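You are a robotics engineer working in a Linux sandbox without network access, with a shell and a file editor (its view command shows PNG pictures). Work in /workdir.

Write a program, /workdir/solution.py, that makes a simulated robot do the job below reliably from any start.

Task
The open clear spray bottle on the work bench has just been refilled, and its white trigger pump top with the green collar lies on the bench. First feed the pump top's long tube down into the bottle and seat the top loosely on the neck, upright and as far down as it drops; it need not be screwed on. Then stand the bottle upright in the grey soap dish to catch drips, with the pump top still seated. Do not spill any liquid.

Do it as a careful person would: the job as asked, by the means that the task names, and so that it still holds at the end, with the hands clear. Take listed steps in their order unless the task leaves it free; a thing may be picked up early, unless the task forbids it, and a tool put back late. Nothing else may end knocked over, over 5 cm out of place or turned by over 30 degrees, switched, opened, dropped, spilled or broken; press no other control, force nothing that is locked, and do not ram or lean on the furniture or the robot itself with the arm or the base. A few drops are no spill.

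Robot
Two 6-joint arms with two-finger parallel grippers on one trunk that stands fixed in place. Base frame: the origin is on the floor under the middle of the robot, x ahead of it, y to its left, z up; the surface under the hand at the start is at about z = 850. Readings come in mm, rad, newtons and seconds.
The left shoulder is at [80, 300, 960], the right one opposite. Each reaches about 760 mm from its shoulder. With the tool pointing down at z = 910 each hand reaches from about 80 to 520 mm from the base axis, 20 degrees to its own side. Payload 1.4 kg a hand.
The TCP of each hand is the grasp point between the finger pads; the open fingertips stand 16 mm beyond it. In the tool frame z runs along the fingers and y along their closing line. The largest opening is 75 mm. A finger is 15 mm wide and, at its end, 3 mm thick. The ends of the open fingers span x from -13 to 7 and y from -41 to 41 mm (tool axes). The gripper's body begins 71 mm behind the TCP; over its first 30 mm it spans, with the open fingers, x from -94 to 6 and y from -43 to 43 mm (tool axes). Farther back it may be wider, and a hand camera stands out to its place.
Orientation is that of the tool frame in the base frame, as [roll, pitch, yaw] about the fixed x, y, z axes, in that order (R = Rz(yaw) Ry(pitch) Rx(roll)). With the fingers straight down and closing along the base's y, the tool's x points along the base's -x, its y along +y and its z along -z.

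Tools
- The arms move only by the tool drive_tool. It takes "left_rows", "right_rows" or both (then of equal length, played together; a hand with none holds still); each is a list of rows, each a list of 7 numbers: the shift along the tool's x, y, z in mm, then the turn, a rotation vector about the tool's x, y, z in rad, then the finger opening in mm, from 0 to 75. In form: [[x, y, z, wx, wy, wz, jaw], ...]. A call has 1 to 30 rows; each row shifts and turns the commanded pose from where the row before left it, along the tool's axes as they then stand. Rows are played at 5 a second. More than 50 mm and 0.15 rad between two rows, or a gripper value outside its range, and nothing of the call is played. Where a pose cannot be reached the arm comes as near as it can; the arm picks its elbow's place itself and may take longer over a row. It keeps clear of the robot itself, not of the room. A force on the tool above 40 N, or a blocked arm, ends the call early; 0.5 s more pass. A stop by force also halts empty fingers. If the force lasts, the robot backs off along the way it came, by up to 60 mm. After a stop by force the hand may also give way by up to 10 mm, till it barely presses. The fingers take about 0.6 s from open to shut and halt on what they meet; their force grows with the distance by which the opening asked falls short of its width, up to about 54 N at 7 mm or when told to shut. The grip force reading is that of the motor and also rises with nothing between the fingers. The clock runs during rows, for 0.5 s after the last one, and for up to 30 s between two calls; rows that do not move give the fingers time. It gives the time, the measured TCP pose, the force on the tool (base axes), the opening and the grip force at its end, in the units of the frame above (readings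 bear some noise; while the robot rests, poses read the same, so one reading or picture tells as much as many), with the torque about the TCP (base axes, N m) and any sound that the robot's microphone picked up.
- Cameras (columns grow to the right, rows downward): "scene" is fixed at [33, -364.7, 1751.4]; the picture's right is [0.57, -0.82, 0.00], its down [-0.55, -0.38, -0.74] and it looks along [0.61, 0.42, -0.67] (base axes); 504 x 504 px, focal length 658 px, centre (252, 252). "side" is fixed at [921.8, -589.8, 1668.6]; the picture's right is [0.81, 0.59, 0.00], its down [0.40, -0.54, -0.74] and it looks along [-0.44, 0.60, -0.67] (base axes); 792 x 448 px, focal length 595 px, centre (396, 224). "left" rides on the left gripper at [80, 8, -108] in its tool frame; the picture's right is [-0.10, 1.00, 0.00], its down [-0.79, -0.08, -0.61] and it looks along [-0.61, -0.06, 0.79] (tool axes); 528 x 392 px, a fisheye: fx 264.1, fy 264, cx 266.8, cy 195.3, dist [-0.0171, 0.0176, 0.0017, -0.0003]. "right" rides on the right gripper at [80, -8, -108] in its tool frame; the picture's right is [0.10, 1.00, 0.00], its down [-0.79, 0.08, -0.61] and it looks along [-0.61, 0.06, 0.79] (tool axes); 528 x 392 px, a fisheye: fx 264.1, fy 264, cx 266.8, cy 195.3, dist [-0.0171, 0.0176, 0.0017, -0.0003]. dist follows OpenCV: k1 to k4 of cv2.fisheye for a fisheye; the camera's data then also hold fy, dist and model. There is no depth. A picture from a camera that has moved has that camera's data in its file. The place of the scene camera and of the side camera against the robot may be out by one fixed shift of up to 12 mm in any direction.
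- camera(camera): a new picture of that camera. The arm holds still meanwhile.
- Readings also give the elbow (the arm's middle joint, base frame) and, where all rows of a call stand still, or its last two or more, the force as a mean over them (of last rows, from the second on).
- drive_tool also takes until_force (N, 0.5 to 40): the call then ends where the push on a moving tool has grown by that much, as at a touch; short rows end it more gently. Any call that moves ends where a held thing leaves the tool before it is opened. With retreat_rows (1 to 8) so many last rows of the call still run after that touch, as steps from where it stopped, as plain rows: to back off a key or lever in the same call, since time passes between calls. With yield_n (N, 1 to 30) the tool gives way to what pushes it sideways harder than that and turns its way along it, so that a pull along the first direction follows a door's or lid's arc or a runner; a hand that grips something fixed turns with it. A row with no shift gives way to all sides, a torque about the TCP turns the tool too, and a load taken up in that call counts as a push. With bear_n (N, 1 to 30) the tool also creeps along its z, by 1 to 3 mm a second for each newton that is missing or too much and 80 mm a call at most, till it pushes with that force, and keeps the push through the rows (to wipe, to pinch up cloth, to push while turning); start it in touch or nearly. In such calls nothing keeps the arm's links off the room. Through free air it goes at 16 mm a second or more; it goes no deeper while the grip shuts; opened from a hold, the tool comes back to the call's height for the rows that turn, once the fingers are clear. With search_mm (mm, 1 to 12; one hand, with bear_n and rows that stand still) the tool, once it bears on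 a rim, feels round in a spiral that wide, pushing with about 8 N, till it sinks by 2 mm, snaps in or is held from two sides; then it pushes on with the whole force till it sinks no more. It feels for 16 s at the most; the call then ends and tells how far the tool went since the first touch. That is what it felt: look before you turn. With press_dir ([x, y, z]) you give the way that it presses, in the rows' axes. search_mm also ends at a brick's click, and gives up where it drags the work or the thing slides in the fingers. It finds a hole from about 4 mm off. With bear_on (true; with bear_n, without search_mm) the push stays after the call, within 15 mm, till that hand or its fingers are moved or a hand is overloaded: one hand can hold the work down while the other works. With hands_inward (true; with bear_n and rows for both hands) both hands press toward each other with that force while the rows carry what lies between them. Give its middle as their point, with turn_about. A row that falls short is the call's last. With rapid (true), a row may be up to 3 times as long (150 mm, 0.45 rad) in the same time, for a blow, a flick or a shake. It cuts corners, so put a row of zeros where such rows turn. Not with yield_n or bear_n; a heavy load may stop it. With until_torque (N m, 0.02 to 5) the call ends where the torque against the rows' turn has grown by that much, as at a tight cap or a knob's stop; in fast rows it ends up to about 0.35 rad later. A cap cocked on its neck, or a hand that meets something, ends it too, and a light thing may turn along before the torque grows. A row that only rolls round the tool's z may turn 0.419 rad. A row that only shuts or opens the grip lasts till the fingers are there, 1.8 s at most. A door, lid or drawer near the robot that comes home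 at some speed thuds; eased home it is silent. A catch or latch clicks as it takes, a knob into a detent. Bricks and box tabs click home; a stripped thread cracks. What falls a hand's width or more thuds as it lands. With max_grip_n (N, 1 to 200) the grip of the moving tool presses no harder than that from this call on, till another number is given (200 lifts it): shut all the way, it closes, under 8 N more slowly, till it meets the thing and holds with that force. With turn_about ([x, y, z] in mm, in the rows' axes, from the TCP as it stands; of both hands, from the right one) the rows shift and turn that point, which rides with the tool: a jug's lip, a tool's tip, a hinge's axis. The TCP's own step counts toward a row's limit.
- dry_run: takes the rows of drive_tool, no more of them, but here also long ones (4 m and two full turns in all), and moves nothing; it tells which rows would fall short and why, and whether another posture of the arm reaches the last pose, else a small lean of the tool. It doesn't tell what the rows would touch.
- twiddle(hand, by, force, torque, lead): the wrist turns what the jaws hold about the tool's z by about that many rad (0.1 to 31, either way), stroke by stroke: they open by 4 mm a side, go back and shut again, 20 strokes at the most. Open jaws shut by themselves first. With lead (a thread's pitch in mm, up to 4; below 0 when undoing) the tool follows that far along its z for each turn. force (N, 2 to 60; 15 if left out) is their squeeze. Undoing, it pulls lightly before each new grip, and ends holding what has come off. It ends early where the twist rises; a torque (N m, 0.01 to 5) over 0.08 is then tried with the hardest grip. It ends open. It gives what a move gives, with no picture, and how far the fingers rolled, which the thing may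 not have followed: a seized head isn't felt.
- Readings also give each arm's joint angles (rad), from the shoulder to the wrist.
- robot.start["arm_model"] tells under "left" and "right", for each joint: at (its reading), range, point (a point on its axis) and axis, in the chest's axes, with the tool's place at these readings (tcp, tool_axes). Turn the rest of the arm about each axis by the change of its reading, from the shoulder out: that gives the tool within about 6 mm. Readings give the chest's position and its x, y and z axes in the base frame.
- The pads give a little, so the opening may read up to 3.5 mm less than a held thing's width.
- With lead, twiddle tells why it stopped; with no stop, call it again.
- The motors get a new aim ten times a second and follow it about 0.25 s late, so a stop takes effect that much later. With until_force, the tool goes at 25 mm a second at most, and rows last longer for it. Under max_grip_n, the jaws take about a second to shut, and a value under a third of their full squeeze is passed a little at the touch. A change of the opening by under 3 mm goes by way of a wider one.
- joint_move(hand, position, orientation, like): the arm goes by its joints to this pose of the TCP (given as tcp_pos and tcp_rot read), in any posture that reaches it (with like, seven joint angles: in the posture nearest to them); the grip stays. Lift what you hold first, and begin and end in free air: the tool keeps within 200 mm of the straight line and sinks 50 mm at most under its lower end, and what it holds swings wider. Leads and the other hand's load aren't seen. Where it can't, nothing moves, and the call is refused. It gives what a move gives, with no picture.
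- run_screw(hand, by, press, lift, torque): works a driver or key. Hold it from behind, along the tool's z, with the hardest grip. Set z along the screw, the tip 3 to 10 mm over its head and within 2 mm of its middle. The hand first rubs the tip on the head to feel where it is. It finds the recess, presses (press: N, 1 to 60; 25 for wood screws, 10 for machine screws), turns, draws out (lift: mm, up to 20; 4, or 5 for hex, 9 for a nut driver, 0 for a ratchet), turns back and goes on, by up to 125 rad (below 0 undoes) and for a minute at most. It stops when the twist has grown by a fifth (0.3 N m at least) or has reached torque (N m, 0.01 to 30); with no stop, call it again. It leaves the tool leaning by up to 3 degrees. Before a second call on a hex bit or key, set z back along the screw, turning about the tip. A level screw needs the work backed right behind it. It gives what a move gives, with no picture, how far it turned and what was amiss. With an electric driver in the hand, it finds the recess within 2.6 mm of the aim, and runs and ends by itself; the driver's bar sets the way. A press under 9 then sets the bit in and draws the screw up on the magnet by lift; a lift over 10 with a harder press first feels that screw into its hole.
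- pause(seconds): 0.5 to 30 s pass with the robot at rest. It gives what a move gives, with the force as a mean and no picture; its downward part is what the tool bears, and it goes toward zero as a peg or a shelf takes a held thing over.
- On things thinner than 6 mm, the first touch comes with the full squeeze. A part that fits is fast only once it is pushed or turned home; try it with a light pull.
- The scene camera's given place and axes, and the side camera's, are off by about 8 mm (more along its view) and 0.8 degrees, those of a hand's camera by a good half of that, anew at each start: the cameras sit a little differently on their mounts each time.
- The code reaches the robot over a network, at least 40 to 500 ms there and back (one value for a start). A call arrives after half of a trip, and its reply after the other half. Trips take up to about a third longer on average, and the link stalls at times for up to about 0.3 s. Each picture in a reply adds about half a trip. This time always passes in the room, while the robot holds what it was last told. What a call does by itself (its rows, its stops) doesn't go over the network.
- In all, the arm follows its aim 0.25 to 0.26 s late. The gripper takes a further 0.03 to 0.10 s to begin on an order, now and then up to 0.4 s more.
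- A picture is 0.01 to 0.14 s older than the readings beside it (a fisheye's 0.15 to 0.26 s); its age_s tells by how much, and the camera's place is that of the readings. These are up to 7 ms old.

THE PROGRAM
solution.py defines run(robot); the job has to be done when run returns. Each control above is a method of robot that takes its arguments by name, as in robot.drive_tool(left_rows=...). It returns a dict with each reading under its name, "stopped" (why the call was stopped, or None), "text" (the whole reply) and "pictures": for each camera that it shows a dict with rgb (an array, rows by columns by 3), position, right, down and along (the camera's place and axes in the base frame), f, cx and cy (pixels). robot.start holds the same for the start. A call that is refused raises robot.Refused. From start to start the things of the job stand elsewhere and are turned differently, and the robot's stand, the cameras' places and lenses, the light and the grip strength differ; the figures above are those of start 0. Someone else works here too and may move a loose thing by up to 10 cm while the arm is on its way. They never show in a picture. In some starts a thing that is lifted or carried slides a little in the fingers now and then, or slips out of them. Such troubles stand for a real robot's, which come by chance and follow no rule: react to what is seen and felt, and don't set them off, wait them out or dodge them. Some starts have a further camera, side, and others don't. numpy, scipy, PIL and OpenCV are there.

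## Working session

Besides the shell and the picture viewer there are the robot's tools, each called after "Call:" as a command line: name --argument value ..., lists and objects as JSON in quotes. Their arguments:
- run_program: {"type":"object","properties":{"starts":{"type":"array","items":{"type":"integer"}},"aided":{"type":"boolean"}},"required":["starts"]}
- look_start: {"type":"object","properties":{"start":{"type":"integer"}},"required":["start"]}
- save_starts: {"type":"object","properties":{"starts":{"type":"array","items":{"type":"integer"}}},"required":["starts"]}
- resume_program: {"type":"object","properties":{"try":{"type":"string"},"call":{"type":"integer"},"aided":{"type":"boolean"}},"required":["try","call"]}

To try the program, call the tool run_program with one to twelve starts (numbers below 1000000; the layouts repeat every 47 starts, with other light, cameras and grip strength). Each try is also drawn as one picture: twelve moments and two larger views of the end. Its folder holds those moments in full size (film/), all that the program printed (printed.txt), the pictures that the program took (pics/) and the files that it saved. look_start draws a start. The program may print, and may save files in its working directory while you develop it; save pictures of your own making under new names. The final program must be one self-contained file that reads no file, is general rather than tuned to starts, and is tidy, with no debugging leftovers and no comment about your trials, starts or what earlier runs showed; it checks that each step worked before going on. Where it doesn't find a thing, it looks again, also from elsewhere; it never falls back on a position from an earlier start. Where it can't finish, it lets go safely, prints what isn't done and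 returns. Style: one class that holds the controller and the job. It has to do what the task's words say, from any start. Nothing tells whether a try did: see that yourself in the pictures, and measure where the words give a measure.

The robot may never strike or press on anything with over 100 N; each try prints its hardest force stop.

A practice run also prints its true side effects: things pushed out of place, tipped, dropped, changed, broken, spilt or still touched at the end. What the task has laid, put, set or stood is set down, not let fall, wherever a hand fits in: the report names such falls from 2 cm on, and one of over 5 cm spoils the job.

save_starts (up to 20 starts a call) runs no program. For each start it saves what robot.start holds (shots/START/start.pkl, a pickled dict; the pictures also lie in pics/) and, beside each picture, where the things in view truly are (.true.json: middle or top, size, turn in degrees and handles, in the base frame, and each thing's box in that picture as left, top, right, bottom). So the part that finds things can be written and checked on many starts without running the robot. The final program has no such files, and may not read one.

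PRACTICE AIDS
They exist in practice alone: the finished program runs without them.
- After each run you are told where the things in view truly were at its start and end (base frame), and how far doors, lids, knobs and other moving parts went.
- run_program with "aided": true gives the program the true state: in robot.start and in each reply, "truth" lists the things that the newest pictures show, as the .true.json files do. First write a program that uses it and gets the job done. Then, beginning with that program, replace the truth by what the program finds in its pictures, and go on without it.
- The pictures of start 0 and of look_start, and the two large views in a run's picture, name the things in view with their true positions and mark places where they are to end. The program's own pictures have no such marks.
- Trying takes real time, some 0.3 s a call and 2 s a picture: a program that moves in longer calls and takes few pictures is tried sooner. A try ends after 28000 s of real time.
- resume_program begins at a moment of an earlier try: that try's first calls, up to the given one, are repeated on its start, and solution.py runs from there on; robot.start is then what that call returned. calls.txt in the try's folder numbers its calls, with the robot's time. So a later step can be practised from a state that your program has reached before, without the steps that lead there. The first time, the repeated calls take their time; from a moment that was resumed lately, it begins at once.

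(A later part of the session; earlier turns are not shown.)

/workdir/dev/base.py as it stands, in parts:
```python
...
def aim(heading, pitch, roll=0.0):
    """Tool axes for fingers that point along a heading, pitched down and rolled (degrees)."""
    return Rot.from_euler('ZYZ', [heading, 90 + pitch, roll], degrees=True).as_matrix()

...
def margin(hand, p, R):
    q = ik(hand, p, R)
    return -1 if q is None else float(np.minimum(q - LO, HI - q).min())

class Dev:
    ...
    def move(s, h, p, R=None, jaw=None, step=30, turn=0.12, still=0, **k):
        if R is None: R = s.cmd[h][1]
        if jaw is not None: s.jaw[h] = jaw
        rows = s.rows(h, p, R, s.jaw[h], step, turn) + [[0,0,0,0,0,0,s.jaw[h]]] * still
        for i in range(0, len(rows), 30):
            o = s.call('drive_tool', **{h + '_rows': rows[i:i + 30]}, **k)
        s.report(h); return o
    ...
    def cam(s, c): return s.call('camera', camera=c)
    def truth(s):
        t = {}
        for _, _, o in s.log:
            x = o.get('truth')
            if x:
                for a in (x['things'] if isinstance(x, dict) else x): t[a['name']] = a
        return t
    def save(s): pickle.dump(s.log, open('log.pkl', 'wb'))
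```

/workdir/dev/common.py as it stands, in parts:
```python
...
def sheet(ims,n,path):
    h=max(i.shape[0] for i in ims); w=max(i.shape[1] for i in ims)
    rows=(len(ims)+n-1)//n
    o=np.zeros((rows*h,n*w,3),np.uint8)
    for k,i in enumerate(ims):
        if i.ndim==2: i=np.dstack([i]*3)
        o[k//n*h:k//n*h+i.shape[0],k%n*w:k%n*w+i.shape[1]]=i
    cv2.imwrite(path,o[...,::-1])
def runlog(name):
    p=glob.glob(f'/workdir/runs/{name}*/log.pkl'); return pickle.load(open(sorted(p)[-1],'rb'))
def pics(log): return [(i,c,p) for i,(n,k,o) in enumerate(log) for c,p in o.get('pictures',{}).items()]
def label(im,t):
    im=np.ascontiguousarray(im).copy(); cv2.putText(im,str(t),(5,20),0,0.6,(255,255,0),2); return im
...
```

View /workdir/dev/a.png

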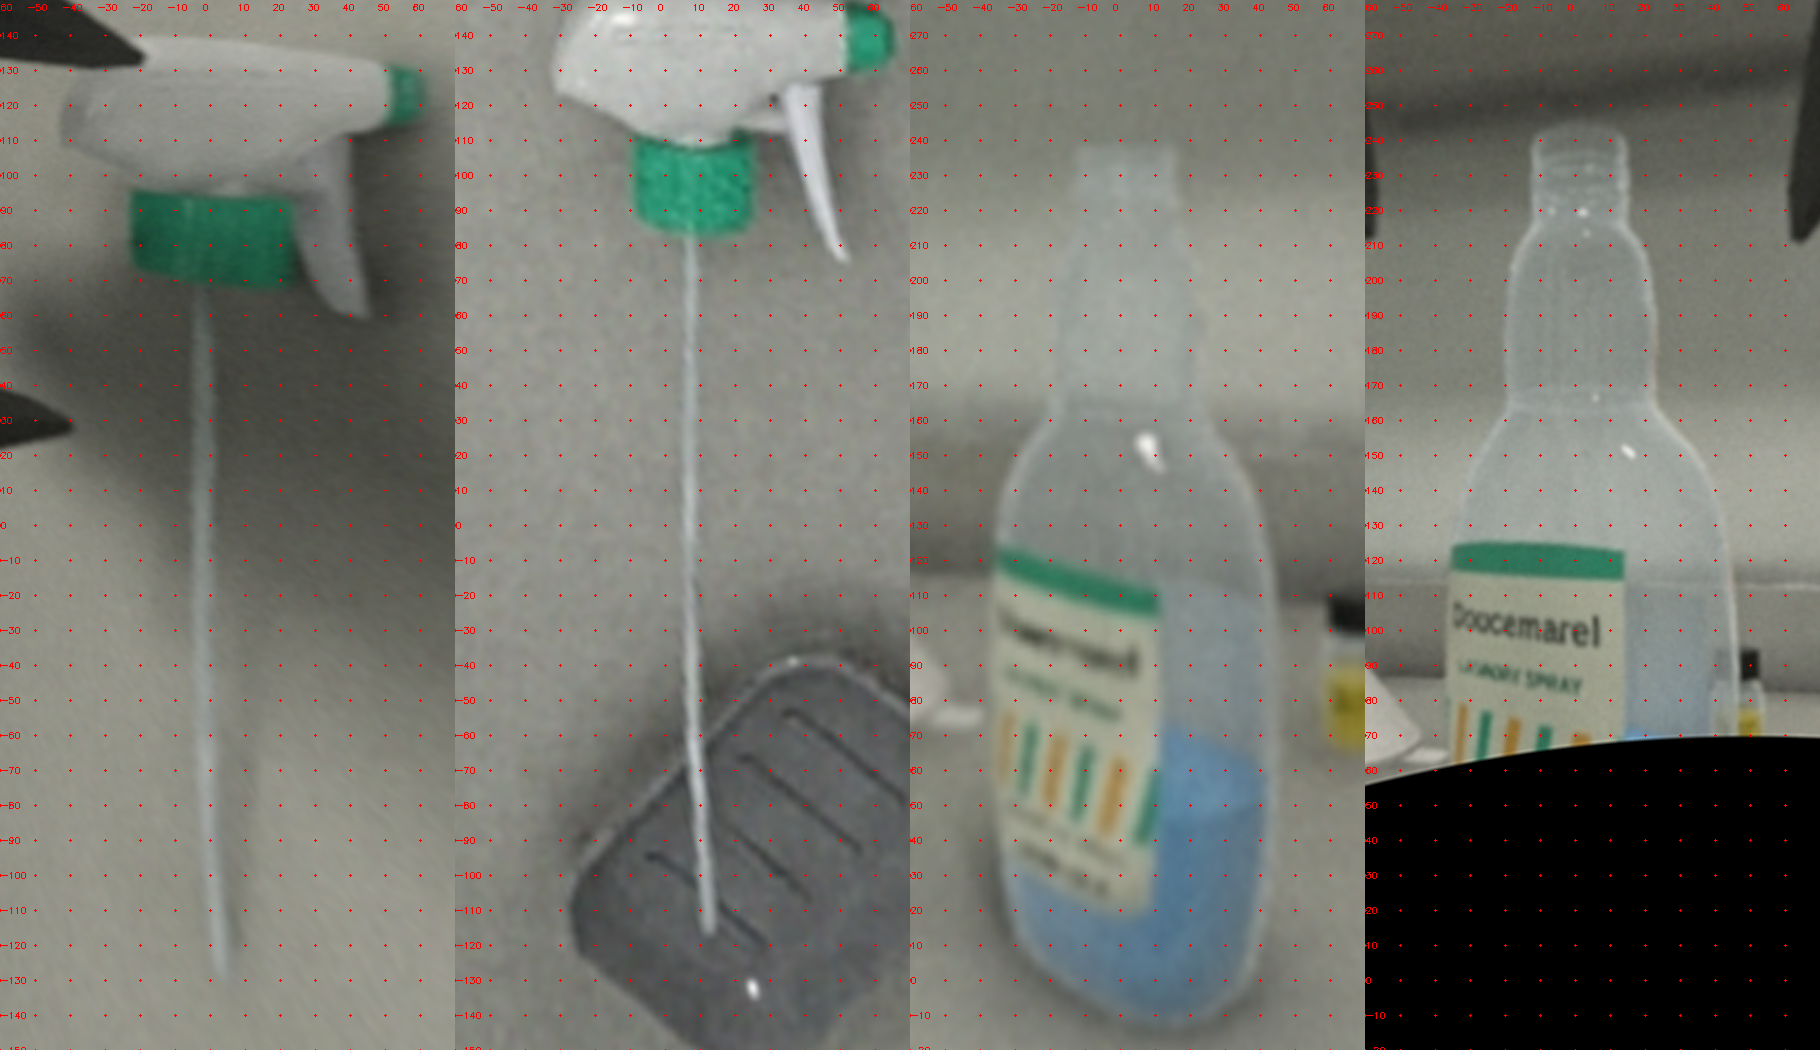

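```bash
cd /workdir/dev; cat > e2.py <<'E'
def top_frame(t):
    x = np.array(t['spray nozzle']['axis']); y = np.array(t['trigger']['axis'])
    R = Rot.from_matrix(np.array([x, y, np.cross(x, y)]).T).as_matrix()
    return np.array(t['spray head']['centre']) + R @ [-4, 0, 83], R
def run(robot):
    d = Dev(robot)
    try:
        t = d.truth(); c, R = top_frame(t)
        d.move('right', [350, -300, 1000]); d.move('left', [350, 300, 1000])
        d.move('right', [370, -240, 1090], aim(15, 66)); d.move('left', [370, 220, 1090], aim(-25, 62))
        for k in ['left', 'scene', 'right']: d.cam(k)
        t = d.truth(); c, R = top_frame(t)
        for lean in (0, 5, 10, 15, 20, 25):
            G = np.array([-R[:, 2], R[:, 1], R[:, 0]]).T @ Rot.from_euler('x', -lean, degrees=True).as_matrix()
            if min(margin('right', c, G), margin('right', c - 70 * G[:, 2], G)) > 0.03: break
        print('lean', lean, c)
        d.move('right', c - 70 * G[:, 2], G); d.cam('right')
        d.move('right', c - 35 * G[:, 2], G, step=15); d.cam('right')
        d.move('right', c, G, step=10); d.cam('right')
        d.move('right', c, G, jaw=0, still=3); d.cam('right')
        d.move('right', c - 70 * G[:, 2], G, step=15); d.cam('right')
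        d.move('right', [400, -150, 1200], aim(30, 0)); d.cam('right')
        d.move('left', [350, -50, 1215], aim(-60, 10)); d.cam('left')
        d.move('left', [350, -50, 1115], aim(-60, 30)); d.cam('left')
        d.move('left', [300, 300, 1100], aim(0, 40)); d.cam('right')
        rng = np.random.default_rng(1); n = 0
        while n < 45:
            p = rng.uniform([300, -420, 1150], [480, -80, 1340]); az = np.degrees(np.arctan2(p[1] + 300, p[0] - 60))
            G = aim(az + rng.uniform(-45, 45), rng.uniform(0, 50), rng.uniform(-100, 100))
            if margin('right', p, G) < 0.15: continue
            d.move('right', p, G, step=45, turn=0.145); n += 1
            if n % 5 == 0:
                for k in range(2):
                    d.move('right', p + rng.uniform(-8, 8, 3), G @ Rot.from_rotvec(rng.uniform(-.05, .05, 3)).as_matrix())
        d.cam('right')
    finally: d.save()
E
cat base.py e2.py > ../solution.py
```

```text
(no output)
```

Call:
run_program --starts '[0,7,17,19]' --aided true

```text
start 0: the program ran to its end; ended at 175 s after 89 calls; force stops 0; side effects: spray bench/cap is still touched; picture: runs/005_start0/film.png
truly, at the start (base frame, mm): spray head middle [512.0, -205.0, 883.0], turned -91.0 degrees; spray bottle middle [735.0, -159.0, 969.0], turned -121.0 degrees; soap dish middle [735.0, 2.0, 862.0], turned 143.0 degrees; trigger middle [511.0, -298.0, 868.0], turned to -0.0 degrees (shut 0.0, open 19.0); spray nozzle middle [511.0, -332.0, 859.0], turned to 90.0 degrees (shut 0.0, open 90.0); middle bench drawer middle [571.0, -270.0, 712.0], slid to 0.0 (shut 0.0, open 340.0); left bench drawer middle [571.0, 257.0, 712.0], slid to 0.0 (shut 0.0, open 340.0); scouring sponge middle [700.0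, 300.0, 865.0]; measuring jug middle [754.0, -520.0, 922.0], turned -120.0 degrees
truly, at the end (base frame, mm): spray head middle [477.0, -217.0, 1125.0], turned 5.0 degrees; spray bottle middle [735.0, -159.0, 969.0], turned -121.0 degrees; soap dish middle [735.0, 2.0, 862.0], turned 143.0 degrees; trigger middle [516.0, -301.0, 1107.0], turned to -0.0 degrees (shut 0.0, open 19.0); spray nozzle middle [532.0, -331.0, 1098.0], turned to 90.0 degrees (shut 0.0, open 90.0); measuring jug middle [754.0, -520.0, 922.0], turned -120.0 degrees; middle bench drawer middle [571.0, -270.0, 712.0], slid to 0.0 (shut 0.0, open 340.0)
truly, parts that move: trigger turns from 0 (shut) to 19 (open) degrees: -0 at the start, -0 to -0 on the way, -0 at the end; spray nozzle turns from 0 (shut) to 90 (open) degrees: 90 at the start, 90 to 90 on the way, 90 at the end; middle bench drawer slides from 0 (shut) to 340 (open) mm: 0 at the start, 0 to 0 on the way, 0 at the end; left bench drawer slides from 0 (shut) to 340 (open) mm: 0 at the start, 0 to 0 on the way, 0 at the end
 1.0, -0.3] gap 32.4 53.7
69 right t 133.2 cmd [ 328.9 -269.7 1233.5] err [  6.7 -75.4  27.3] [ 27.5  -9.5 -82.4] F [2.0, 0.8, 3.9] gap 32.4 54.0
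70 right t 134.2 cmd [ 336.7 -299.9 1253.2] err [ -1.5 -45.3   6.9] [-18.7  26.7 -42.1] F [1.5, 0.6, 2.2] gap 32.4 54.3
71 right t 139.4 cmd [ 335.5 -257.8 1223.3] err [  6.2 -64.2  -6.7] [-18.5  26.  -43.1] F [-0.2, 0.3, -0.5] gap 32.4 54.3
72 right t 141.4 cmd [ 385.8 -202.6 1223. ] err [  20.1 -114.1  -44.6] [-19.1  26.  -42.3] F [-6.1, 2.0, -8.6] gap 32.4 54.0
73 right t 142.5 cmd [ 390.8 -203.1 1219.3] err [  15.7 -117.1  -45.1] [-19.   25.7 -42.3] F [-6.6, 2.4, -9.0] gap 32.4 54.0
74 right t 143.5 cmd [ 388.1 -206.1 1226.3] err [  19.7 -114.3  -49.7] [-19.3  27.3 -42.9] F [-3.1, 2.9, -7.2] gap 32.4 54.4
75 right t 145.9 cmd [ 422.7 -270.4 1229.1] err [ -29.7 -117.7  -27.1] [-19.   26.4 -42.1] F [-3.3, -0.8, -8.7] gap 32.4 53.7
76 right t 147.5 cmd [ 346.9 -286.9 1251.3] err [ 25.9 -83.5 -26.8] [ -2.9  25.2 -19.8] F [0.2, -0.6, 1.2] gap 32.4 54.1
77 right t 150.3 cmd [ 318.7 -286.1 1176.1] err [  0.3 -71.2  -7.4] [ -3.1  25.1 -20. ] F [-0.8, 1.0, -0.7] gap 32.4 53.9
78 right t 152.5 cmd [ 330.  -108.7 1179.9] err [ 53.9 -89.1 -35.6] [ -3.8  25.6 -20.6] F [1.8, -0.5, 4.2] gap 32.4 53.5
79 right t 154.9 cmd [ 399.7 -105.2 1150.4] err [  30.6 -111.5  -61.1] [ -3.   25.6 -19.6] F [-6.8, -3.8, -7.6] gap 32.4 54.2
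80 right t 155.8 cmd [ 396.3  -97.8 1146.6] err [  32.6 -111.   -63.4] [ -2.6  25.  -19.6] F [-2.5, -1.8, -1.6] gap 32.4 53.6
81 right t 156.8 cmd [ 403.  -101.6 1155.3] err [  32.2 -110.5  -66.1] [ -3.5  25.7 -19.8] F [-6.7, -2.4, -5.7] gap 32.4 54.0
82 right t 160.3 cmd [ 460.5 -277.5 1200.3] err [ -11.4 -119.3  -68.7] [ -3.   25.1 -18.9] F [-2.5, 0.1, -1.4] gap 32.4 54.1
83 right t 162.0 cmd [ 303.6 -363.9 1209.1] err [ -6.8 -64.9   0.1] [ -3.1  26.1 -19.9] F [2.8, 1.6, -0.1] gap 32.4 53.7
84 right t 163.8 cmd [ 442.5 -190.4 1230.1] err [  31.1 -121.2  -80.4] [ -3.3  26.2 -19.6] F [-3.0, -1.8, -2.5] gap 32.4 53.9
85 right t 168.1 cmd [ 315.1 -313.7 1198.5] err [  0.4 -69.5  -7.2] [ -2.9  25.7 -20.1] F [-1.5, 2.0, -5.7] gap 32.4 53.8
86 right t 172.7 cmd [ 459.8 -170.7 1227.5] err [  32.2 -130.3  -84.1] [ -3.5  25.7 -20.2] F [4.8, -1.9, 5.3] gap 32.4 54.4
87 right t 173.8 cmd [ 454.  -171.9 1228.1] err [  36.2 -127.5  -89.8] [ -3.8  26.5 -20.2] F [-1.3, -1.1, -1.3] gap 32.4 53.9
88 right t 174.8 cmd [ 458.4 -167.7 1224.8] err [  33.7 -130.3  -83.6] [ -3.3  25.1 -20.3] F [-5.5, 0.5, -5.7] gap 32.4 54.1

start 7: the program ran to its end; ended at 163 s after 89 calls; force stops 0; side effects: spray bench/cap is still touched; picture: runs/005_start7/film.png
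truly, at the start (base frame, mm): spray head middle [549.0, -163.0, 883.0], turned -91.0 degrees; spray bottle middle [699.0, -133.0, 969.0], turned 120.0 degrees; soap dish middle [661.0, 36.0, 862.0], turned 8.0 degrees; spray nozzle middle [548.0, -290.0, 859.0], turned to 90.0 degrees (shut 0.0, open 90.0); trigger middle [548.0, -256.0, 868.0], turned to -0.0 degrees (shut 0.0, open 19.0); left bench drawer middle [571.0, 357.0, 712.0], slid to 0.0 (shut 0.0, open 340.0); middle bench drawer middle [571.0, -170.0, 712.0], slid to 0.0 (shut 0.0, open 340.0); scouring sponge middle [700.0, 400.0, 865.0]; measuring jug middle [790.0, -478.0, 922.0], turned -120.0 degrees
truly, at the end (base frame, mm): spray head middle [455.0, -244.0, 1161.0], turned 88.0 degrees; spray bottle middle [699.0, -133.0, 969.0], turned 120.0 degrees; soap dish middle [661.0, 36.0, 862.0], turned 8.0 degrees; trigger middle [508.0, -285.0, 1094.0], turned to -0.0 degrees (shut 0.0, open 19.0); spray nozzle middle [527.0, -298.0, 1068.0], turned to 89.8 degrees (shut 0.0, open 90.0); utility room light switch middle [113.0, 633.0, 1203.0], turned to 7.0 degrees (shut -7.0, open 7.0); bathroom light switch middle [86.0, 633.0, 1203.0], turned to 7.0 degrees (shut -7.0, open 7.0); measuring jug middle [790.0, -478.0, 922.0], turned -120.0 degrees
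truly, parts that move: spray nozzle turns from 0 (shut) to 90 (open) degrees: 90 at the start, 89.8 to 90 on the way, 89.8 at the end; trigger turns from 0 (shut) to 19 (open) degrees: -0 at the start, -0 to -0 on the way, -0 at the end; left bench drawer slides from 0 (shut) to 340 (open) mm: 0 at the start, 0 to 0 on the way, 0 at the end; middle bench drawer slides from 0 (shut) to 340 (open) mm: 0 at the start, 0 to 0 on the way, 0 at the end; utility room light switch turns from -7 (shut) to 7 (open) degrees: 7 at the start, 7 to 7 on the way, 7 at the end; bathroom light switch turns from -7 (shut) to 7 (open) degrees: 7 at the start, 7 to 7 on the way, 7 at the end
, 3.9, 6.0] gap 31.6 55.7
69 right t 124.1 cmd [ 328.9 -269.7 1233.5] err [  5.3 -75.8  27.2] [ 27.7  -9.5 -82.4] F [1.3, 1.3, 4.1] gap 31.6 55.9
70 right t 125.0 cmd [ 336.7 -299.9 1253.2] err [ -3.8 -46.5   8.1] [-18.5  26.3 -42. ] F [0.3, 0.5, 2.7] gap 31.6 55.8
71 right t 130.1 cmd [ 335.5 -257.8 1223.3] err [  4.6 -64.7  -3.3] [-18.   25.8 -43.4] F [-0.2, -1.6, -3.3] gap 31.6 55.1
72 right t 131.9 cmd [ 385.8 -202.6 1223. ] err [  18.9 -116.9  -41. ] [-18.7  25.7 -42.6] F [1.1, -0.7, 1.8] gap 31.6 55.5
73 right t 132.8 cmd [ 390.8 -203.1 1219.3] err [  15.8 -120.1  -42.5] [-18.7  25.5 -42.6] F [-2.7, 0.2, -5.1] gap 31.6 55.8
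74 right t 133.7 cmd [ 388.1 -206.1 1226.3] err [  18.8 -116.6  -43.7] [-19.   26.4 -43.1] F [3.3, -0.2, 2.9] gap 31.6 55.3
75 right t 135.9 cmd [ 422.7 -270.4 1229.1] err [ -29.7 -121.1  -23.4] [-18.6  25.8 -42.3] F [-2.2, -0.1, -3.7] gap 31.6 55.6
76 right t 137.4 cmd [ 346.9 -286.9 1251.3] err [ 25.  -85.6 -25.7] [ -2.2  25.3 -19.3] F [-2.1, -2.6, -4.9] gap 31.6 55.7
77 right t 140.1 cmd [ 318.7 -286.1 1176.1] err [ -1.7 -73.1  -5.5] [ -2.5  24.9 -20.1] F [2.6, 2.6, 3.5] gap 31.6 55.6
78 right t 142.2 cmd [ 330.  -108.7 1179.9] err [ 53.2 -91.2 -32.1] [ -2.8  25.5 -20. ] F [4.2, -2.0, 4.1] gap 31.6 55.8
79 right t 144.5 cmd [ 399.7 -105.2 1150.4] err [  31.  -110.9  -56.3] [ -2.2  25.2 -19.5] F [-5.4, -3.9, -6.8] gap 31.6 56.0
80 right t 145.4 cmd [ 396.3  -97.8 1146.6] err [  32.7 -112.1  -55.9] [ -1.7  24.3 -18.7] F [-0.9, -1.9, -2.1] gap 31.6 55.5
81 right t 146.2 cmd [ 403.  -101.6 1155.3] err [  34.3 -112.7  -63.7] [ -2.8  25.4 -19.1] F [1.6, 1.3, -0.6] gap 31.6 55.4
82 right t 149.5 cmd [ 460.5 -277.5 1200.3] err [  -8.9 -121.1  -70.4] [ -2.4  24.8 -18.1] F [-4.8, -0.6, -5.0] gap 31.6 55.8
83 right t 151.0 cmd [ 303.6 -363.9 1209.1] err [ -7.1 -69.5  -1.6] [ -2.   25.  -18.9] F [-0.8, 1.2, -6.1] gap 31.6 55.7
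84 right t 152.7 cmd [ 442.5 -190.4 1230.1] err [  32.  -122.4  -79.2] [ -2.3  25.4 -18.5] F [-3.8, -2.0, -5.1] gap 31.6 56.0
85 right t 156.9 cmd [ 315.1 -313.7 1198.5] err [  0.7 -76.   -8.4] [ -2.1  24.4 -19.2] F [-1.5, 2.5, -4.2] gap 31.6 55.2
86 right t 161.4 cmd [ 459.8 -170.7 1227.5] err [  31.8 -132.   -79.8] [ -2.9  24.2 -19. ] F [-2.4, -0.4, -0.5] gap 31.6 55.3
87 right t 162.2 cmd [ 454.  -171.9 1228.1] err [  36.7 -130.2  -81.4] [ -2.6  24.7 -19.2] F [5.8, -0.6, 5.1] gap 31.6 54.9
88 right t 163.1 cmd [ 458.4 -167.7 1224.8] err [  32.7 -132.1  -81.3] [ -2.2  24.5 -19.6] F [-4.1, -0.2, -3.9] gap 31.6 55.0

start 17: the program ran to its end; ended at 197 s after 89 calls; force stops 0; side effects: spray bench/cap is still touched; picture: runs/005_start17/film.png
truly, at the start (base frame, mm): spray head middle [510.0, -155.0, 883.0], turned -91.0 degrees; spray bottle middle [723.0, -72.0, 969.0], turned 42.0 degrees; soap dish middle [713.0, 130.0, 862.0], turned 155.0 degrees; spray nozzle middle [509.0, -282.0, 859.0], turned to 90.0 degrees (shut 0.0, open 90.0); trigger middle [509.0, -248.0, 868.0], turned to -0.0 degrees (shut 0.0, open 19.0); left bench drawer middle [571.0, 307.0, 712.0], slid to 0.0 (shut 0.0, open 340.0); middle bench drawer middle [571.0, -220.0, 712.0], slid to 0.0 (shut 0.0, open 340.0); scouring sponge middle [700.0, 350.0, 865.0]; measuring jug middle [751.0, -470.0, 922.0], turned -120.0 degrees
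truly, at the end (base frame, mm): spray head middle [466.0, -220.0, 1107.0], turned -2.0 degrees; spray bottle middle [723.0, -72.0, 969.0], turned 42.0 degrees; soap dish middle [713.0, 130.0, 862.0], turned 155.0 degrees; trigger middle [504.0, -306.0, 1096.0], turned to -0.0 degrees (shut 0.0, open 19.0); spray nozzle middle [519.0, -337.0, 1090.0], turned to 90.0 degrees (shut 0.0, open 90.0); utility room light switch middle [113.0, 583.0, 1203.0], turned to 7.0 degrees (shut -7.0, open 7.0); measuring jug middle [751.0, -470.0, 922.0], turned -120.0 degrees; middle bench drawer middle [571.0, -220.0, 712.0], slid to 0.0 (shut 0.0, open 340.0)
truly, parts that move: spray nozzle turns from 0 (shut) to 90 (open) degrees: 90 at the start, 90 to 90 on the way, 90 at the end; trigger turns from 0 (shut) to 19 (open) degrees: -0 at the start, -0 to -0 on the way, -0 at the end; left bench drawer slides from 0 (shut) to 340 (open) mm: 0 at the start, 0 to 0 on the way, 0 at the end; middle bench drawer slides from 0 (shut) to 340 (open) mm: 0 at the start, 0 to 0 on the way, 0 at the end; utility room light switch turns from -7 (shut) to 7 (open) degrees: 7 at the start, 7 to 7 on the way, 7 at the end
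[3.0, 1.4, 3.7] gap 32.3 55.7
69 right t 150.0 cmd [ 328.9 -269.7 1233.5] err [  3.6 -75.5  23. ] [ 23.8  -7.9 -81.5] F [1.4, 2.5, 4.6] gap 32.3 56.0
70 right t 151.2 cmd [ 336.7 -299.9 1253.2] err [ -4.2 -45.4   3.2] [-21.9  28.6 -40.7] F [1.7, -0.5, 0.5] gap 32.3 56.0
71 right t 156.5 cmd [ 335.5 -257.8 1223.3] err [ -0.3 -65.2 -10.7] [-21.8  28.  -41.3] F [0.9, 0.0, 1.1] gap 32.3 55.9
72 right t 158.8 cmd [ 385.8 -202.6 1223. ] err [  11.7 -115.5  -51.2] [-22.6  28.1 -41.1] F [0.9, 0.2, 0.7] gap 32.3 56.1
73 right t 160.0 cmd [ 390.8 -203.1 1219.3] err [   7.9 -117.6  -52.8] [-22.2  28.1 -40.5] F [-0.2, 0.4, -0.2] gap 32.3 56.7
74 right t 161.2 cmd [ 388.1 -206.1 1226.3] err [  12.7 -114.5  -56.7] [-22.6  29.  -41.3] F [0.7, 1.8, -1.2] gap 32.3 56.8
75 right t 163.9 cmd [ 422.7 -270.4 1229.1] err [ -35.1 -120.6  -31.2] [-22.1  28.7 -40.8] F [-5.4, 0.5, -8.2] gap 32.3 56.2
76 right t 165.8 cmd [ 346.9 -286.9 1251.3] err [ 21.3 -83.8 -31.2] [ -5.3  28.4 -18. ] F [-2.0, -2.6, -4.0] gap 32.3 56.0
77 right t 168.8 cmd [ 318.7 -286.1 1176.1] err [ -4.8 -76.3  -9.3] [ -5.2  28.1 -18.7] F [-0.5, 1.0, -1.3] gap 32.3 56.2
78 right t 171.2 cmd [ 330.  -108.7 1179.9] err [ 42.5 -93.8 -45.9] [ -6.1  28.4 -18.7] F [4.1, -3.1, 5.0] gap 32.3 56.0
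79 right t 173.9 cmd [ 399.7 -105.2 1150.4] err [  16.4 -114.9  -73.7] [ -5.1  28.4 -18. ] F [-7.3, -4.5, -7.1] gap 32.3 56.5
80 right t 175.0 cmd [ 396.3  -97.8 1146.6] err [  16.1 -113.7  -73.3] [ -5.1  28.4 -18. ] F [-7.0, -4.3, -5.9] gap 32.3 56.9
81 right t 176.4 cmd [ 403.  -101.6 1155.3] err [  18.  -115.2  -79.2] [ -5.9  28.9 -18.7] F [-6.9, -3.8, -6.8] gap 32.3 56.2
82 right t 180.1 cmd [ 460.5 -277.5 1200.3] err [ -18.  -120.2  -77.6] [ -5.4  28.5 -17.6] F [-0.9, 0.4, -0.6] gap 32.3 56.1
83 right t 181.9 cmd [ 303.6 -363.9 1209.1] err [-10.7 -66.5   2.1] [ -5.6  28.8 -18.6] F [-0.6, 0.9, -3.6] gap 32.3 56.3
84 right t 183.9 cmd [ 442.5 -190.4 1230.1] err [  19.7 -120.3  -89.2] [ -5.2  29.1 -17.8] F [1.6, 0.4, 0.9] gap 32.3 55.9
85 right t 188.6 cmd [ 315.1 -313.7 1198.5] err [ -4.3 -72.3  -9.5] [ -5.4  28.7 -18.3] F [-2.0, -0.6, -7.3] gap 32.3 56.3
86 right t 193.3 cmd [ 459.8 -170.7 1227.5] err [  21.6 -130.3  -94.5] [ -5.8  28.1 -18.4] F [-4.6, 0.8, -3.2] gap 32.3 55.9
87 right t 194.5 cmd [ 454.  -171.9 1228.1] err [  27.4 -127.   -95.2] [ -5.8  28.3 -18.2] F [1.5, -0.7, 0.8] gap 32.3 56.4
88 right t 195.7 cmd [ 458.4 -167.7 1224.8] err [  22.8 -129.   -98.1] [ -5.2  28.5 -18.9] F [-2.2, -0.6, -1.0] gap 32.3 56.0

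start 19: the program ran to its end; ended at 157 s after 89 calls; force stops 0; side effects: spray bench/cap is still touched; picture: runs/005_start19/film.png
truly, at the start (base frame, mm): spray head middle [549.0, -103.0, 883.0], turned -91.0 degrees; spray bottle middle [716.0, -68.0, 969.0], turned -57.0 degrees; soap dish middle [691.0, 99.0, 862.0], turned -98.0 degrees; spray nozzle middle [548.0, -230.0, 859.0], turned to 90.0 degrees (shut 0.0, open 90.0); trigger middle [548.0, -196.0, 868.0], turned to -0.0 degrees (shut 0.0, open 19.0); left bench drawer middle [571.0, 257.0, 712.0], slid to 0.0 (shut 0.0, open 340.0); middle bench drawer middle [571.0, -270.0, 712.0], slid to 0.0 (shut 0.0, open 340.0); scouring sponge middle [700.0, 300.0, 865.0]; measuring jug middle [790.0, -418.0, 922.0], turned -120.0 degrees
truly, at the end (base frame, mm): spray head middle [480.0, -224.0, 1127.0], turned -11.0 degrees; spray bottle middle [716.0, -68.0, 969.0], turned -57.0 degrees; soap dish middle [691.0, 99.0, 862.0], turned -98.0 degrees; trigger middle [514.0, -312.0, 1118.0], turned to -0.0 degrees (shut 0.0, open 19.0); spray nozzle middle [528.0, -344.0, 1113.0], turned to 90.0 degrees (shut 0.0, open 90.0); utility room light switch middle [113.0, 533.0, 1203.0], turned to 7.0 degrees (shut -7.0, open 7.0); bathroom light switch middle [86.0, 533.0, 1203.0], turned to 7.0 degrees (shut -7.0, open 7.0); measuring jug middle [790.0, -418.0, 922.0], turned -120.0 degrees
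truly, parts that move: spray nozzle turns from 0 (shut) to 90 (open) degrees: 90 at the start, 90 to 90 on the way, 90 at the end; trigger turns from 0 (shut) to 19 (open) degrees: -0 at the start, -0 to -0 on the way, -0 at the end; left bench drawer slides from 0 (shut) to 340 (open) mm: 0 at the start, 0 to 0 on the way, 0 at the end; middle bench drawer slides from 0 (shut) to 340 (open) mm: 0 at the start, 0 to 0 on the way, 0 at the end; utility room light switch turns from -7 (shut) to 7 (open) degrees: 7 at the start, 7 to 7 on the way, 7 at the end; bathroom light switch turns from -7 (shut) to 7 (open) degrees: 7 at the start, 7 to 7 on the way, 7 at the end
0.2, 1.3] gap 32.4 54.0
69 right t 119.3 cmd [ 328.9 -269.7 1233.5] err [ 10.  -72.9  30.3] [ 27.1 -10.  -81.2] F [3.0, -8.0, -1.2] gap 32.4 54.3
70 right t 120.1 cmd [ 336.7 -299.9 1253.2] err [  2.2 -42.5  10.6] [-19.7  25.8 -41.1] F [3.4, -5.5, -1.0] gap 32.4 53.9
71 right t 125.1 cmd [ 335.5 -257.8 1223.3] err [  4.1 -63.9  -4.5] [-18.6  25.5 -42.9] F [-2.0, -3.3, -5.4] gap 32.4 54.3
72 right t 126.9 cmd [ 385.8 -202.6 1223. ] err [  16.4 -113.7  -44.9] [-19.1  26.2 -42.7] F [-5.3, 2.1, -9.3] gap 32.4 53.9
73 right t 127.7 cmd [ 390.8 -203.1 1219.3] err [  13.8 -116.6  -44.4] [-19.   25.7 -41.9] F [-4.4, 1.1, -6.4] gap 32.4 54.1
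74 right t 128.5 cmd [ 388.1 -206.1 1226.3] err [  18.2 -114.4  -49.8] [-19.2  27.2 -42.6] F [0.8, 1.1, 0.2] gap 32.4 54.1
75 right t 130.8 cmd [ 422.7 -270.4 1229.1] err [ -31.5 -118.4  -26.1] [-19.   26.  -42.2] F [-2.6, -2.8, -4.1] gap 32.4 54.2
76 right t 132.2 cmd [ 346.9 -286.9 1251.3] err [ 24.6 -83.2 -26.7] [ -3.   25.6 -19.4] F [-1.9, -2.0, -2.9] gap 32.4 53.4
77 right t 134.8 cmd [ 318.7 -286.1 1176.1] err [ -2.  -69.9  -6.5] [ -3.   25.1 -19.8] F [2.7, -1.2, 4.4] gap 32.4 54.4
78 right t 136.8 cmd [ 330.  -108.7 1179.9] err [ 50.5 -86.9 -35. ] [ -3.5  26.  -20.4] F [3.2, -2.2, 3.4] gap 32.4 54.3
79 right t 139.0 cmd [ 399.7 -105.2 1150.4] err [  27.6 -110.2  -59.2] [ -2.9  25.5 -19.4] F [-7.3, -4.0, -7.2] gap 32.4 54.1
80 right t 139.8 cmd [ 396.3  -97.8 1146.6] err [  31.  -111.8  -59.4] [ -2.6  24.8 -18.6] F [-5.1, -3.3, -6.2] gap 32.4 53.5
81 right t 140.6 cmd [ 403.  -101.6 1155.3] err [  32.1 -112.8  -65.6] [ -3.5  25.8 -19.2] F [0.4, 1.7, -0.8] gap 32.4 54.2
82 right t 143.8 cmd [ 460.5 -277.5 1200.3] err [  -9.6 -119.5  -69.6] [ -2.8  24.6 -18.2] F [-3.3, -1.3, -2.5] gap 32.4 54.0
83 right t 145.2 cmd [ 303.6 -363.9 1209.1] err [ -9.2 -68.3   0.9] [ -3.2  25.4 -19.4] F [1.7, 1.5, -4.0] gap 32.4 54.0
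84 right t 146.8 cmd [ 442.5 -190.4 1230.1] err [  27.4 -122.9  -78.1] [ -3.1  25.8 -18.1] F [-3.8, -3.2, -5.9] gap 32.4 53.9
85 right t 151.0 cmd [ 315.1 -313.7 1198.5] err [ -0.5 -72.9  -7.5] [ -2.9  25.  -19.1] F [-1.0, 0.6, -6.0] gap 32.4 54.0
86 right t 155.4 cmd [ 459.8 -170.7 1227.5] err [  30.4 -129.8  -79.7] [ -3.5  24.9 -18.9] F [-1.2, -1.1, 1.2] gap 32.4 53.7
87 right t 156.2 cmd [ 454.  -171.9 1228.1] err [  35.7 -127.4  -84. ] [ -3.6  25.4 -18.9] F [6.7, -1.9, 5.0] gap 32.4 53.7
88 right t 157.0 cmd [ 458.4 -167.7 1224.8] err [  31.9 -130.3  -81.6] [ -3.   24.7 -19.4] F [-8.3, 0.0, -7.9] gap 32.4 54.0
```

```bash
cd /workdir/dev; sed -n 1,26p ../runs/005_start0/printed.txt | cut -c1-150; cat > t2.py <<'E'
from common import *
L=runlog('005_start0')
keys=set(L[1][2].keys())
n=0
for i,(nm,k,o) in enumerate(L):
    if nm=='drive_tool':
        ex=[l for l in o['text'].split('\n') if not l.startswith(('left_','right_','chest','clock','right joints','left joints'))]
        if ex: 
            n+=1
            if n<4: print(i,set(o.keys())-keys,ex)
E
python3 t2.py
cat >> common.py <<'E'
def fk(m,q,full=False):
    R=np.eye(3); t=np.zeros(3); ax=[];pt=[]
    for j in (0,1,3,4,5,6):
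        a=np.array(m['axis'][j]); a/=np.linalg.norm(a); p=np.array(m['point'][j])+[0,0,960]
        ax.append(R@a); pt.append(R@p+t)
        Rj=Rot.from_rotvec(a*(q[j]-m['at'][j])).as_matrix()
        t=t+R@(p-Rj@p); R=R@Rj
    P=R@(np.array(m['tcp'])+[0,0,960])+t; RR=R@np.array(m['tool_axes']).T
    return (P,RR,np.array(ax),np.array(pt)) if full else (P,RR)
def toppose(t):
    x = np.array(t['spray nozzle']['axis']); y = np.array(t['trigger']['axis'])
    loc=np.array([[0,0,0],[40.6,0,120.3],[29.9,0,112.2],[47.6,0,120.3]])
    w=np.array([t['spray head']['centre'],t['spray nozzle']['pivot'],t['trigger']['pivot'],t['spray nozzle']['centre']])
    R=Rot.align_vectors(np.vstack([w-w.mean(0),100*x,100*y]),np.vstack([loc-loc.mean(0),[100,0,0],[0,100,0]]))[0].as_matrix()
    return w.mean(0)+R@([-4,0,83]-loc.mean(0)),R
def tcp(o,h): return np.array(o[h+'_tcp_pos']),Rot.from_euler('xyz',o[h+'_tcp_rot']).as_matrix()
np.set_printoptions(suppress=True,linewidth=200,precision=2)
E
cat > t2.py <<'E'
from common import *
for s in (0,7,17,19):
    L=runlog(f'005_start{s}'); m=L[0][2]['arm_model']['right']
    D=[]
    for i,(nm,k,o) in enumerate(L):
        if i>=18 and nm=='drive_tool' and 'right_rows' in k:
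            t={a['name']:a for a in o['truth']}
            c,Rt=toppose(t); p,R=tcp(o,'right'); P,RR,ax,pt=fk(m,o['right_joint angles'],True)
            D.append((c,Rt,p,R,ax,pt,np.array(o['right_joint angles'])[[0,1,3,4,5,6]]))
    G=Rot.from_matrix([d[3].T@d[1] for d in D]).mean().as_matrix(); g=np.mean([d[3].T@(d[0]-d[2]) for d in D],0)
    print('start',s,'collar in tool',g,'axis',G[:,2])
    def dq(x):
        out=[]
        for c,Rt,p,R,ax,pt,q in D:
            Rtrue=Rt@(Rot.from_rotvec(x[3:6]).as_matrix()@G).T; ptrue=c-Rtrue@(g+x[:3])
            e=np.r_[ptrue-p,Rot.from_matrix(Rtrue@R.T).as_rotvec()*100]
            J=np.vstack([np.cross(ax,p-pt).T,ax.T*100])
            out.append((e,J))
        return out
    def res(x): return np.concatenate([e-J@x[6:12] for e,J in dq(x)]+[x[6:12]*5])
    print(' raw',np.std([e for e,J in dq(np.zeros(6))],0))
    r=least_squares(res,np.zeros(12)); print(' offsets',np.degrees(r.x[6:]),'grasp',g+r.x[:3],np.degrees(r.x[3:6]),'res',r.fun[:-6].reshape(-1,6).std(0))
    Q=np.array([np.linalg.solve(J.T@J+np.eye(6)*400,J.T@(e-J@r.x[6:])) for e,J in dq(r.x)])
    print(' joint res deg',np.degrees(Q.std(0)))
    if s==0:
        q=np.array([d[6] for d in D])
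        for k in range(1,22): print(np.degrees(Q[k]).round(1),np.degrees(q[k]).round(0),np.degrees(q[k]-q[k-1]).round(0))
E
python3 t2.py
python3 -c "
from common import *
L=runlog('005_start0'); P=pics(L)[7:]
sheet([label(p['rgb'],f'{i}{c}') for i,c,p in P if c in('left','right')],3,'a.png')
"
```

```text
1 right t 1.7 cmd [ 350. -300. 1000.] err [-0.4 -1.3 -4.5] [-0.   0.9 -0. ] F [0.8, -1.6, -2.6] gap 75.1 0.0
2 left t 3.5 cmd [ 350.  300. 1000.] err [-1.   1.2 -4.7] [ 0.1  0.8 -0.1] F [-1.8, 0.2, -3.7] gap 75.1 0.1
3 right t 5.3 cmd [ 370. -240. 1090.] err [-0.6 -2.1 -3.8] [-0.3  0.9 -0.6] F [1.4, -0.3, 1.0] gap 75.1 0.1
4 left t 7.3 cmd [ 370.  220. 1090.] err [-0.9  2.5 -5.2] [0.4 1.3 0.7] F [-2.9, 0.9, -4.5] gap 75.1 0.0
lean 5 [ 511.18902179 -285.71749705  902.72379234]
8 right t 12.5 cmd [ 505.2 -272.4  971.2] err [-0.4  1.2  2.2] [-0.1 -0.2  0.5] F [-2.4, 1.1, -0.4] gap 75.1 0.1
10 right t 14.4 cmd [ 508.2 -279.1  937. ] err [0.1 0.4 4.2] [-0.1 -0.2 -0.2] F [3.8, 0.0, 1.5] gap 75.1 0.0
12 right t 16.4 cmd [ 511.2 -285.7  902.7] err [0.9 1.1 7. ] [-0.3 -0.5 -0.1] F [-0.3, 0.9, 1.3] gap 75.1 0.0
14 right t 18.8 cmd [ 511.2 -285.7  902.7] err [0.9 0.9 6.3] [-0.3 -0.5 -0. ] F [-1.3, 0.2, 1.2] gap 32.4 54.0
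16 right t 21.0 cmd [ 505.2 -272.4  971.2] err [-0.8 -1.5 -2.8] [-0.1  0.5 -0. ] F [-8.6, -2.1, -4.0] gap 32.4 54.5
18 right t 26.2 cmd [ 400. -150. 1200.] err [ 1.5  1.7 -6.9] [-0.2  1.3 -0.1] F [0.7, 2.0, 1.8] gap 32.4 54.0
20 left t 29.5 cmd [ 350.  -50. 1215.] err [0.7 2.8 2.3] [-0.1 -0.3  0.9] F [1.9, -0.5, 3.7] gap 75.1 0.0
22 left t 31.5 cmd [ 350.  -50. 1115.] err [ 0.   0.8 -0.5] [-0.4  0.2  0.3] F [-3.4, 5.1, -4.9] gap 75.1 0.1
24 left t 35.1 cmd [ 300.  300. 1100.] err [ 2.1 -1.7  2.1] [ 0.2 -0.7 -0.2] F [0.9, -3.3, 0.0] gap 75.1 0.1
26 right t 37.5 cmd [ 392.1  -96.8 1177.4] err [ 0.1  0.  -3. ] [-0.   0.2 -0.4] F [-3.1, -0.7, -3.2] gap 32.4 54.1
27 right t 39.5 cmd [ 359.4 -151.9 1207.6] err [ 1.  -0.6 -3.3] [-0.8  0.7 -0.3] F [2.4, -0.8, 0.5] gap 32.4 54.2
28 right t 43.7 cmd [ 336.6 -330.8 1292.6] err [ 0.8  1.3 -2. ] [-0.4  0.3  0.1] F [-0.3, 0.4, -3.1] gap 32.4 53.8
29 right t 45.5 cmd [ 473.1 -173.6 1252.8] err [-0.8 -2.6  1.2] [ 0.1  0.4 -0.5] F [1.0, 0.0, 3.3] gap 32.4 53.9
30 right t 47.3 cmd [ 392.9 -380.6 1268.5] err [-1.6  0.  -1. ] [-0.  -0.  -0.5] F [-2.0, 4.8, -7.0] gap 32.4 53.5
31 right t 48.3 cmd [ 385.5 -380.1 1267.8] err [ 1.5 -1.4 -3.5] [-0.1  1.2 -0.4] F [3.1, -1.9, 5.2] gap 32.4 54.3
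32 right t 49.3 cmd [ 394.4 -384.4 1273.9] err [-2.1  0.5  0.6] [ 0.2  0.1 -0.5] F [-3.6, 3.5, -8.9] gap 32.4 53.9
33 right t 51.7 cmd [ 326.6 -141.3 1279.8] err [ 1.7 -0.6 -1.3] [-0.1  0.9 -0.3] F [-0.3, 0.6, -0.2] gap 32.4 54.3
34 right t 54.1 cmd [ 338.7 -202.6 1303. ] err [ 1.3  0.8 -2.6] [-0.2  0.5 -0.5] F [-1.7, 3.5, -5.3] gap 32.4 54.3
35 right t 57.6 cmd [ 424.4 -359.3 1225.3] err [ 0.5  2.7 -1.6] [0.  0.5 0.4] F [-3.0, -0.4, -3.8] gap 32.4 54.0
36 right t 60.8 cmd [ 319.1 -204.7 1222.3] err [ 0.8  1.  -2.5] [ 0.   0.5 -0.7] F [-2.3, -0.2, -7.3] gap 32.4 53.6
37 right t 64.6 cmd [ 479.3 -337.3 1198.8] err [-0.7  0.1 -2.9] [-0.1  0.7  0.3] F [-3.3, -2.1, -5.0] gap 32.4 54.5
64 {'right hand out of reach, approached as far as the arm can'} ['right hand out of reach, approached as far as the arm can: row 6 (row 6: joint 4 at its end (1 is at the shoulder); short by 8.0 mm and 0.087 rad)']
65 {'right hand out of reach, approached as far as the arm can'} ['right hand out of reach, approached as far as the arm can: row 1 (row 1: joint 4 at its end (1 is at the shoulder); short by 17.0 mm and 0.087 rad)']
68 {'right hand out of reach, approached as far as the arm can'} ['right hand out of reach, approached as far as the arm can: row 3 (row 3: joint 4 at its end (1 is at the shoulder); short by 11.0 mm and 0.14 rad)']
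start 0 collar in tool [2.43 0.88 3.94] axis [-0.99 -0.01  0.1 ]
 raw [0.75 1.22 0.63 0.51 0.66 0.62]
 offsets [-0.13 -0.23  0.3   0.24 -0.17 -3.53] grasp [1.12 3.91 4.32] [ 0.03 -0.14  3.5 ] res [0.67 0.94 0.64 0.45 0.66 0.61]
 joint res deg [0.36 0.3  0.51 0.55 0.6  0.25]
[ 0.3 -0.6  0.9 -1.2  1.   0.7] [ 14. -10.  96.  31.  35. -39.] [ -6.  20. -25.  32. -44. -39.]
[ 0.9 -0.1  0.5 -0.8  1.8 -0.5] [ 35. -34. 115.  17. 103. -18.] [ 21. -24.  18. -14.  68.  21.]
[-0.4  0.6 -1.2  1.4 -0.7  0.2] [ -1. -28.  81.  64. 113. 107.] [-35.   6. -34.  47.  10. 125.]
[ 0.   0.4 -1.1  1.5  0.1 -0.1] [ 20. -16. 103.  12. 114.  98.] [ 21.  12.  22. -52.   0.  -9.]
[ 0.   0.5 -1.   1.   0.6 -0.2] [-37.   0.  58.  73.  51.  54.] [-57.  16. -45.  61. -63. -43.]
[ 0.1  0.6 -1.2  1.2  0.6 -0.1] [-38.  -2.  62.  71.  48.  56.] [-2. -2.  4. -2. -3.  1.]
[-0.3  0.7 -1.4  1.3  0.5 -0.1] [-37.   2.  53.  76.  50.  55.] [ 1.  4. -9.  5.  2. -0.]
[ 0.4 -0.1 -0.5  1.   1.1 -0.2] [  1. -19.  89.  38.  36.  47.] [ 38. -22.  36. -38. -14.  -8.]
[ 0.3 -0.6  0.5 -0.5  0.7  0.4] [-11. -13.  72.  55.  20. -26.] [-12.   6. -17.  17. -16. -73.]
[ 0.2 -0.2  0.2 -0.2 -0.2  0. ] [ 14.  -3.  78.  47. 154.  14.] [ 25.  11.   6.  -9. 134.  39.]
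[ 0.2 -0.4  0.5 -0.3  0.4  0.1] [ 10. -19.  77.  69.  65. -31.] [ -4. -17.  -1.  22. -89. -44.]
[-0.2 -0.1  0.1 -0.2 -0.4 -0.1] [  9. -10.  98.  23. 140.  69.] [ -1.   9.  22. -46.  75.  99.]
[ 0.1 -0.   0.  -0.1 -0.3 -0.2] [  8. -10.  98.  22. 138.  68.] [-1.  0.  0. -1. -2. -1.]
[-0.4 -0.2  0.3 -0.4 -0.6 -0.1] [ 10. -10.  98.  23. 142.  68.] [ 2.  0. -1.  0.  3.  0.]
[-0.1 -0.4  0.3 -0.2 -0.2  0. ] [  6. -40. 107.  41. 122.  26.] [ -5. -30.  10.  19. -20. -42.]
[ 0.2 -0.   0.2 -0.4  0.2 -0.1] [ 20. -30. 126.   5. 104. -70.] [ 15.  10.  19. -36. -19. -96.]
[ 0.4 -0.   0.1 -0.   0.4 -0.2] [ 19. -20.  96.  44.  64. -84.] [ -1.  10. -31.  39. -39. -14.]
[ 0.1  0.   0.1 -0.3 -0.1  0.3] [-18.  -7. 100.   8.  39.  38.] [-37.  13.   4. -36. -26. 122.]
[-0.  -0.1  0.1 -0.  -0.   0.1] [-33. -25. 107.  50.  31.  58.] [-15. -18.   7.  42.  -8.  19.]
[-0.4  0.   0.   0.  -0.2 -0.1] [-32. -26. 108.  47.  31.  63.] [ 0. -1.  1. -3.  0.  5.]
[-0.3 -0.1  0.3 -0.4 -0.2  0.3] [-32. -26. 107.  50.  30.  58.] [ 0. -0. -1.  3. -0. -4.]
start 7 collar in tool [-0.22  0.41 19.16] axis [-0.67 -0.01  0.74]
 raw [1.43 1.37 2.01 1.07 0.84 0.87]
 offsets [ 0.55  0.14  0.07  0.6   1.43 -9.82] grasp [-3.09  8.6  18.64] [-0.56 -0.24 10.1 ] res [0.78 0.86 0.5  0.4  0.42 0.43]
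 joint res deg [0.21 0.32 0.45 0.37 0.29 0.31]Traceback (most recent call last):
  File "/workdir/dev/t2.py", line 8, in <module>
    c,Rt=toppose(t); p,R=tcp(o,'right'); P,RR,ax,pt=fk(m,o['right_joint angles'],True)
         ~~~~~~~^^^
  File "/workdir/dev/common.py", line 51, in toppose
    x = np.array(t['spray nozzle']['axis']); y = np.array(t['trigger']['axis'])
                 ~^^^^^^^^^^^^^^^^
KeyError: 'spray nozzle'
```

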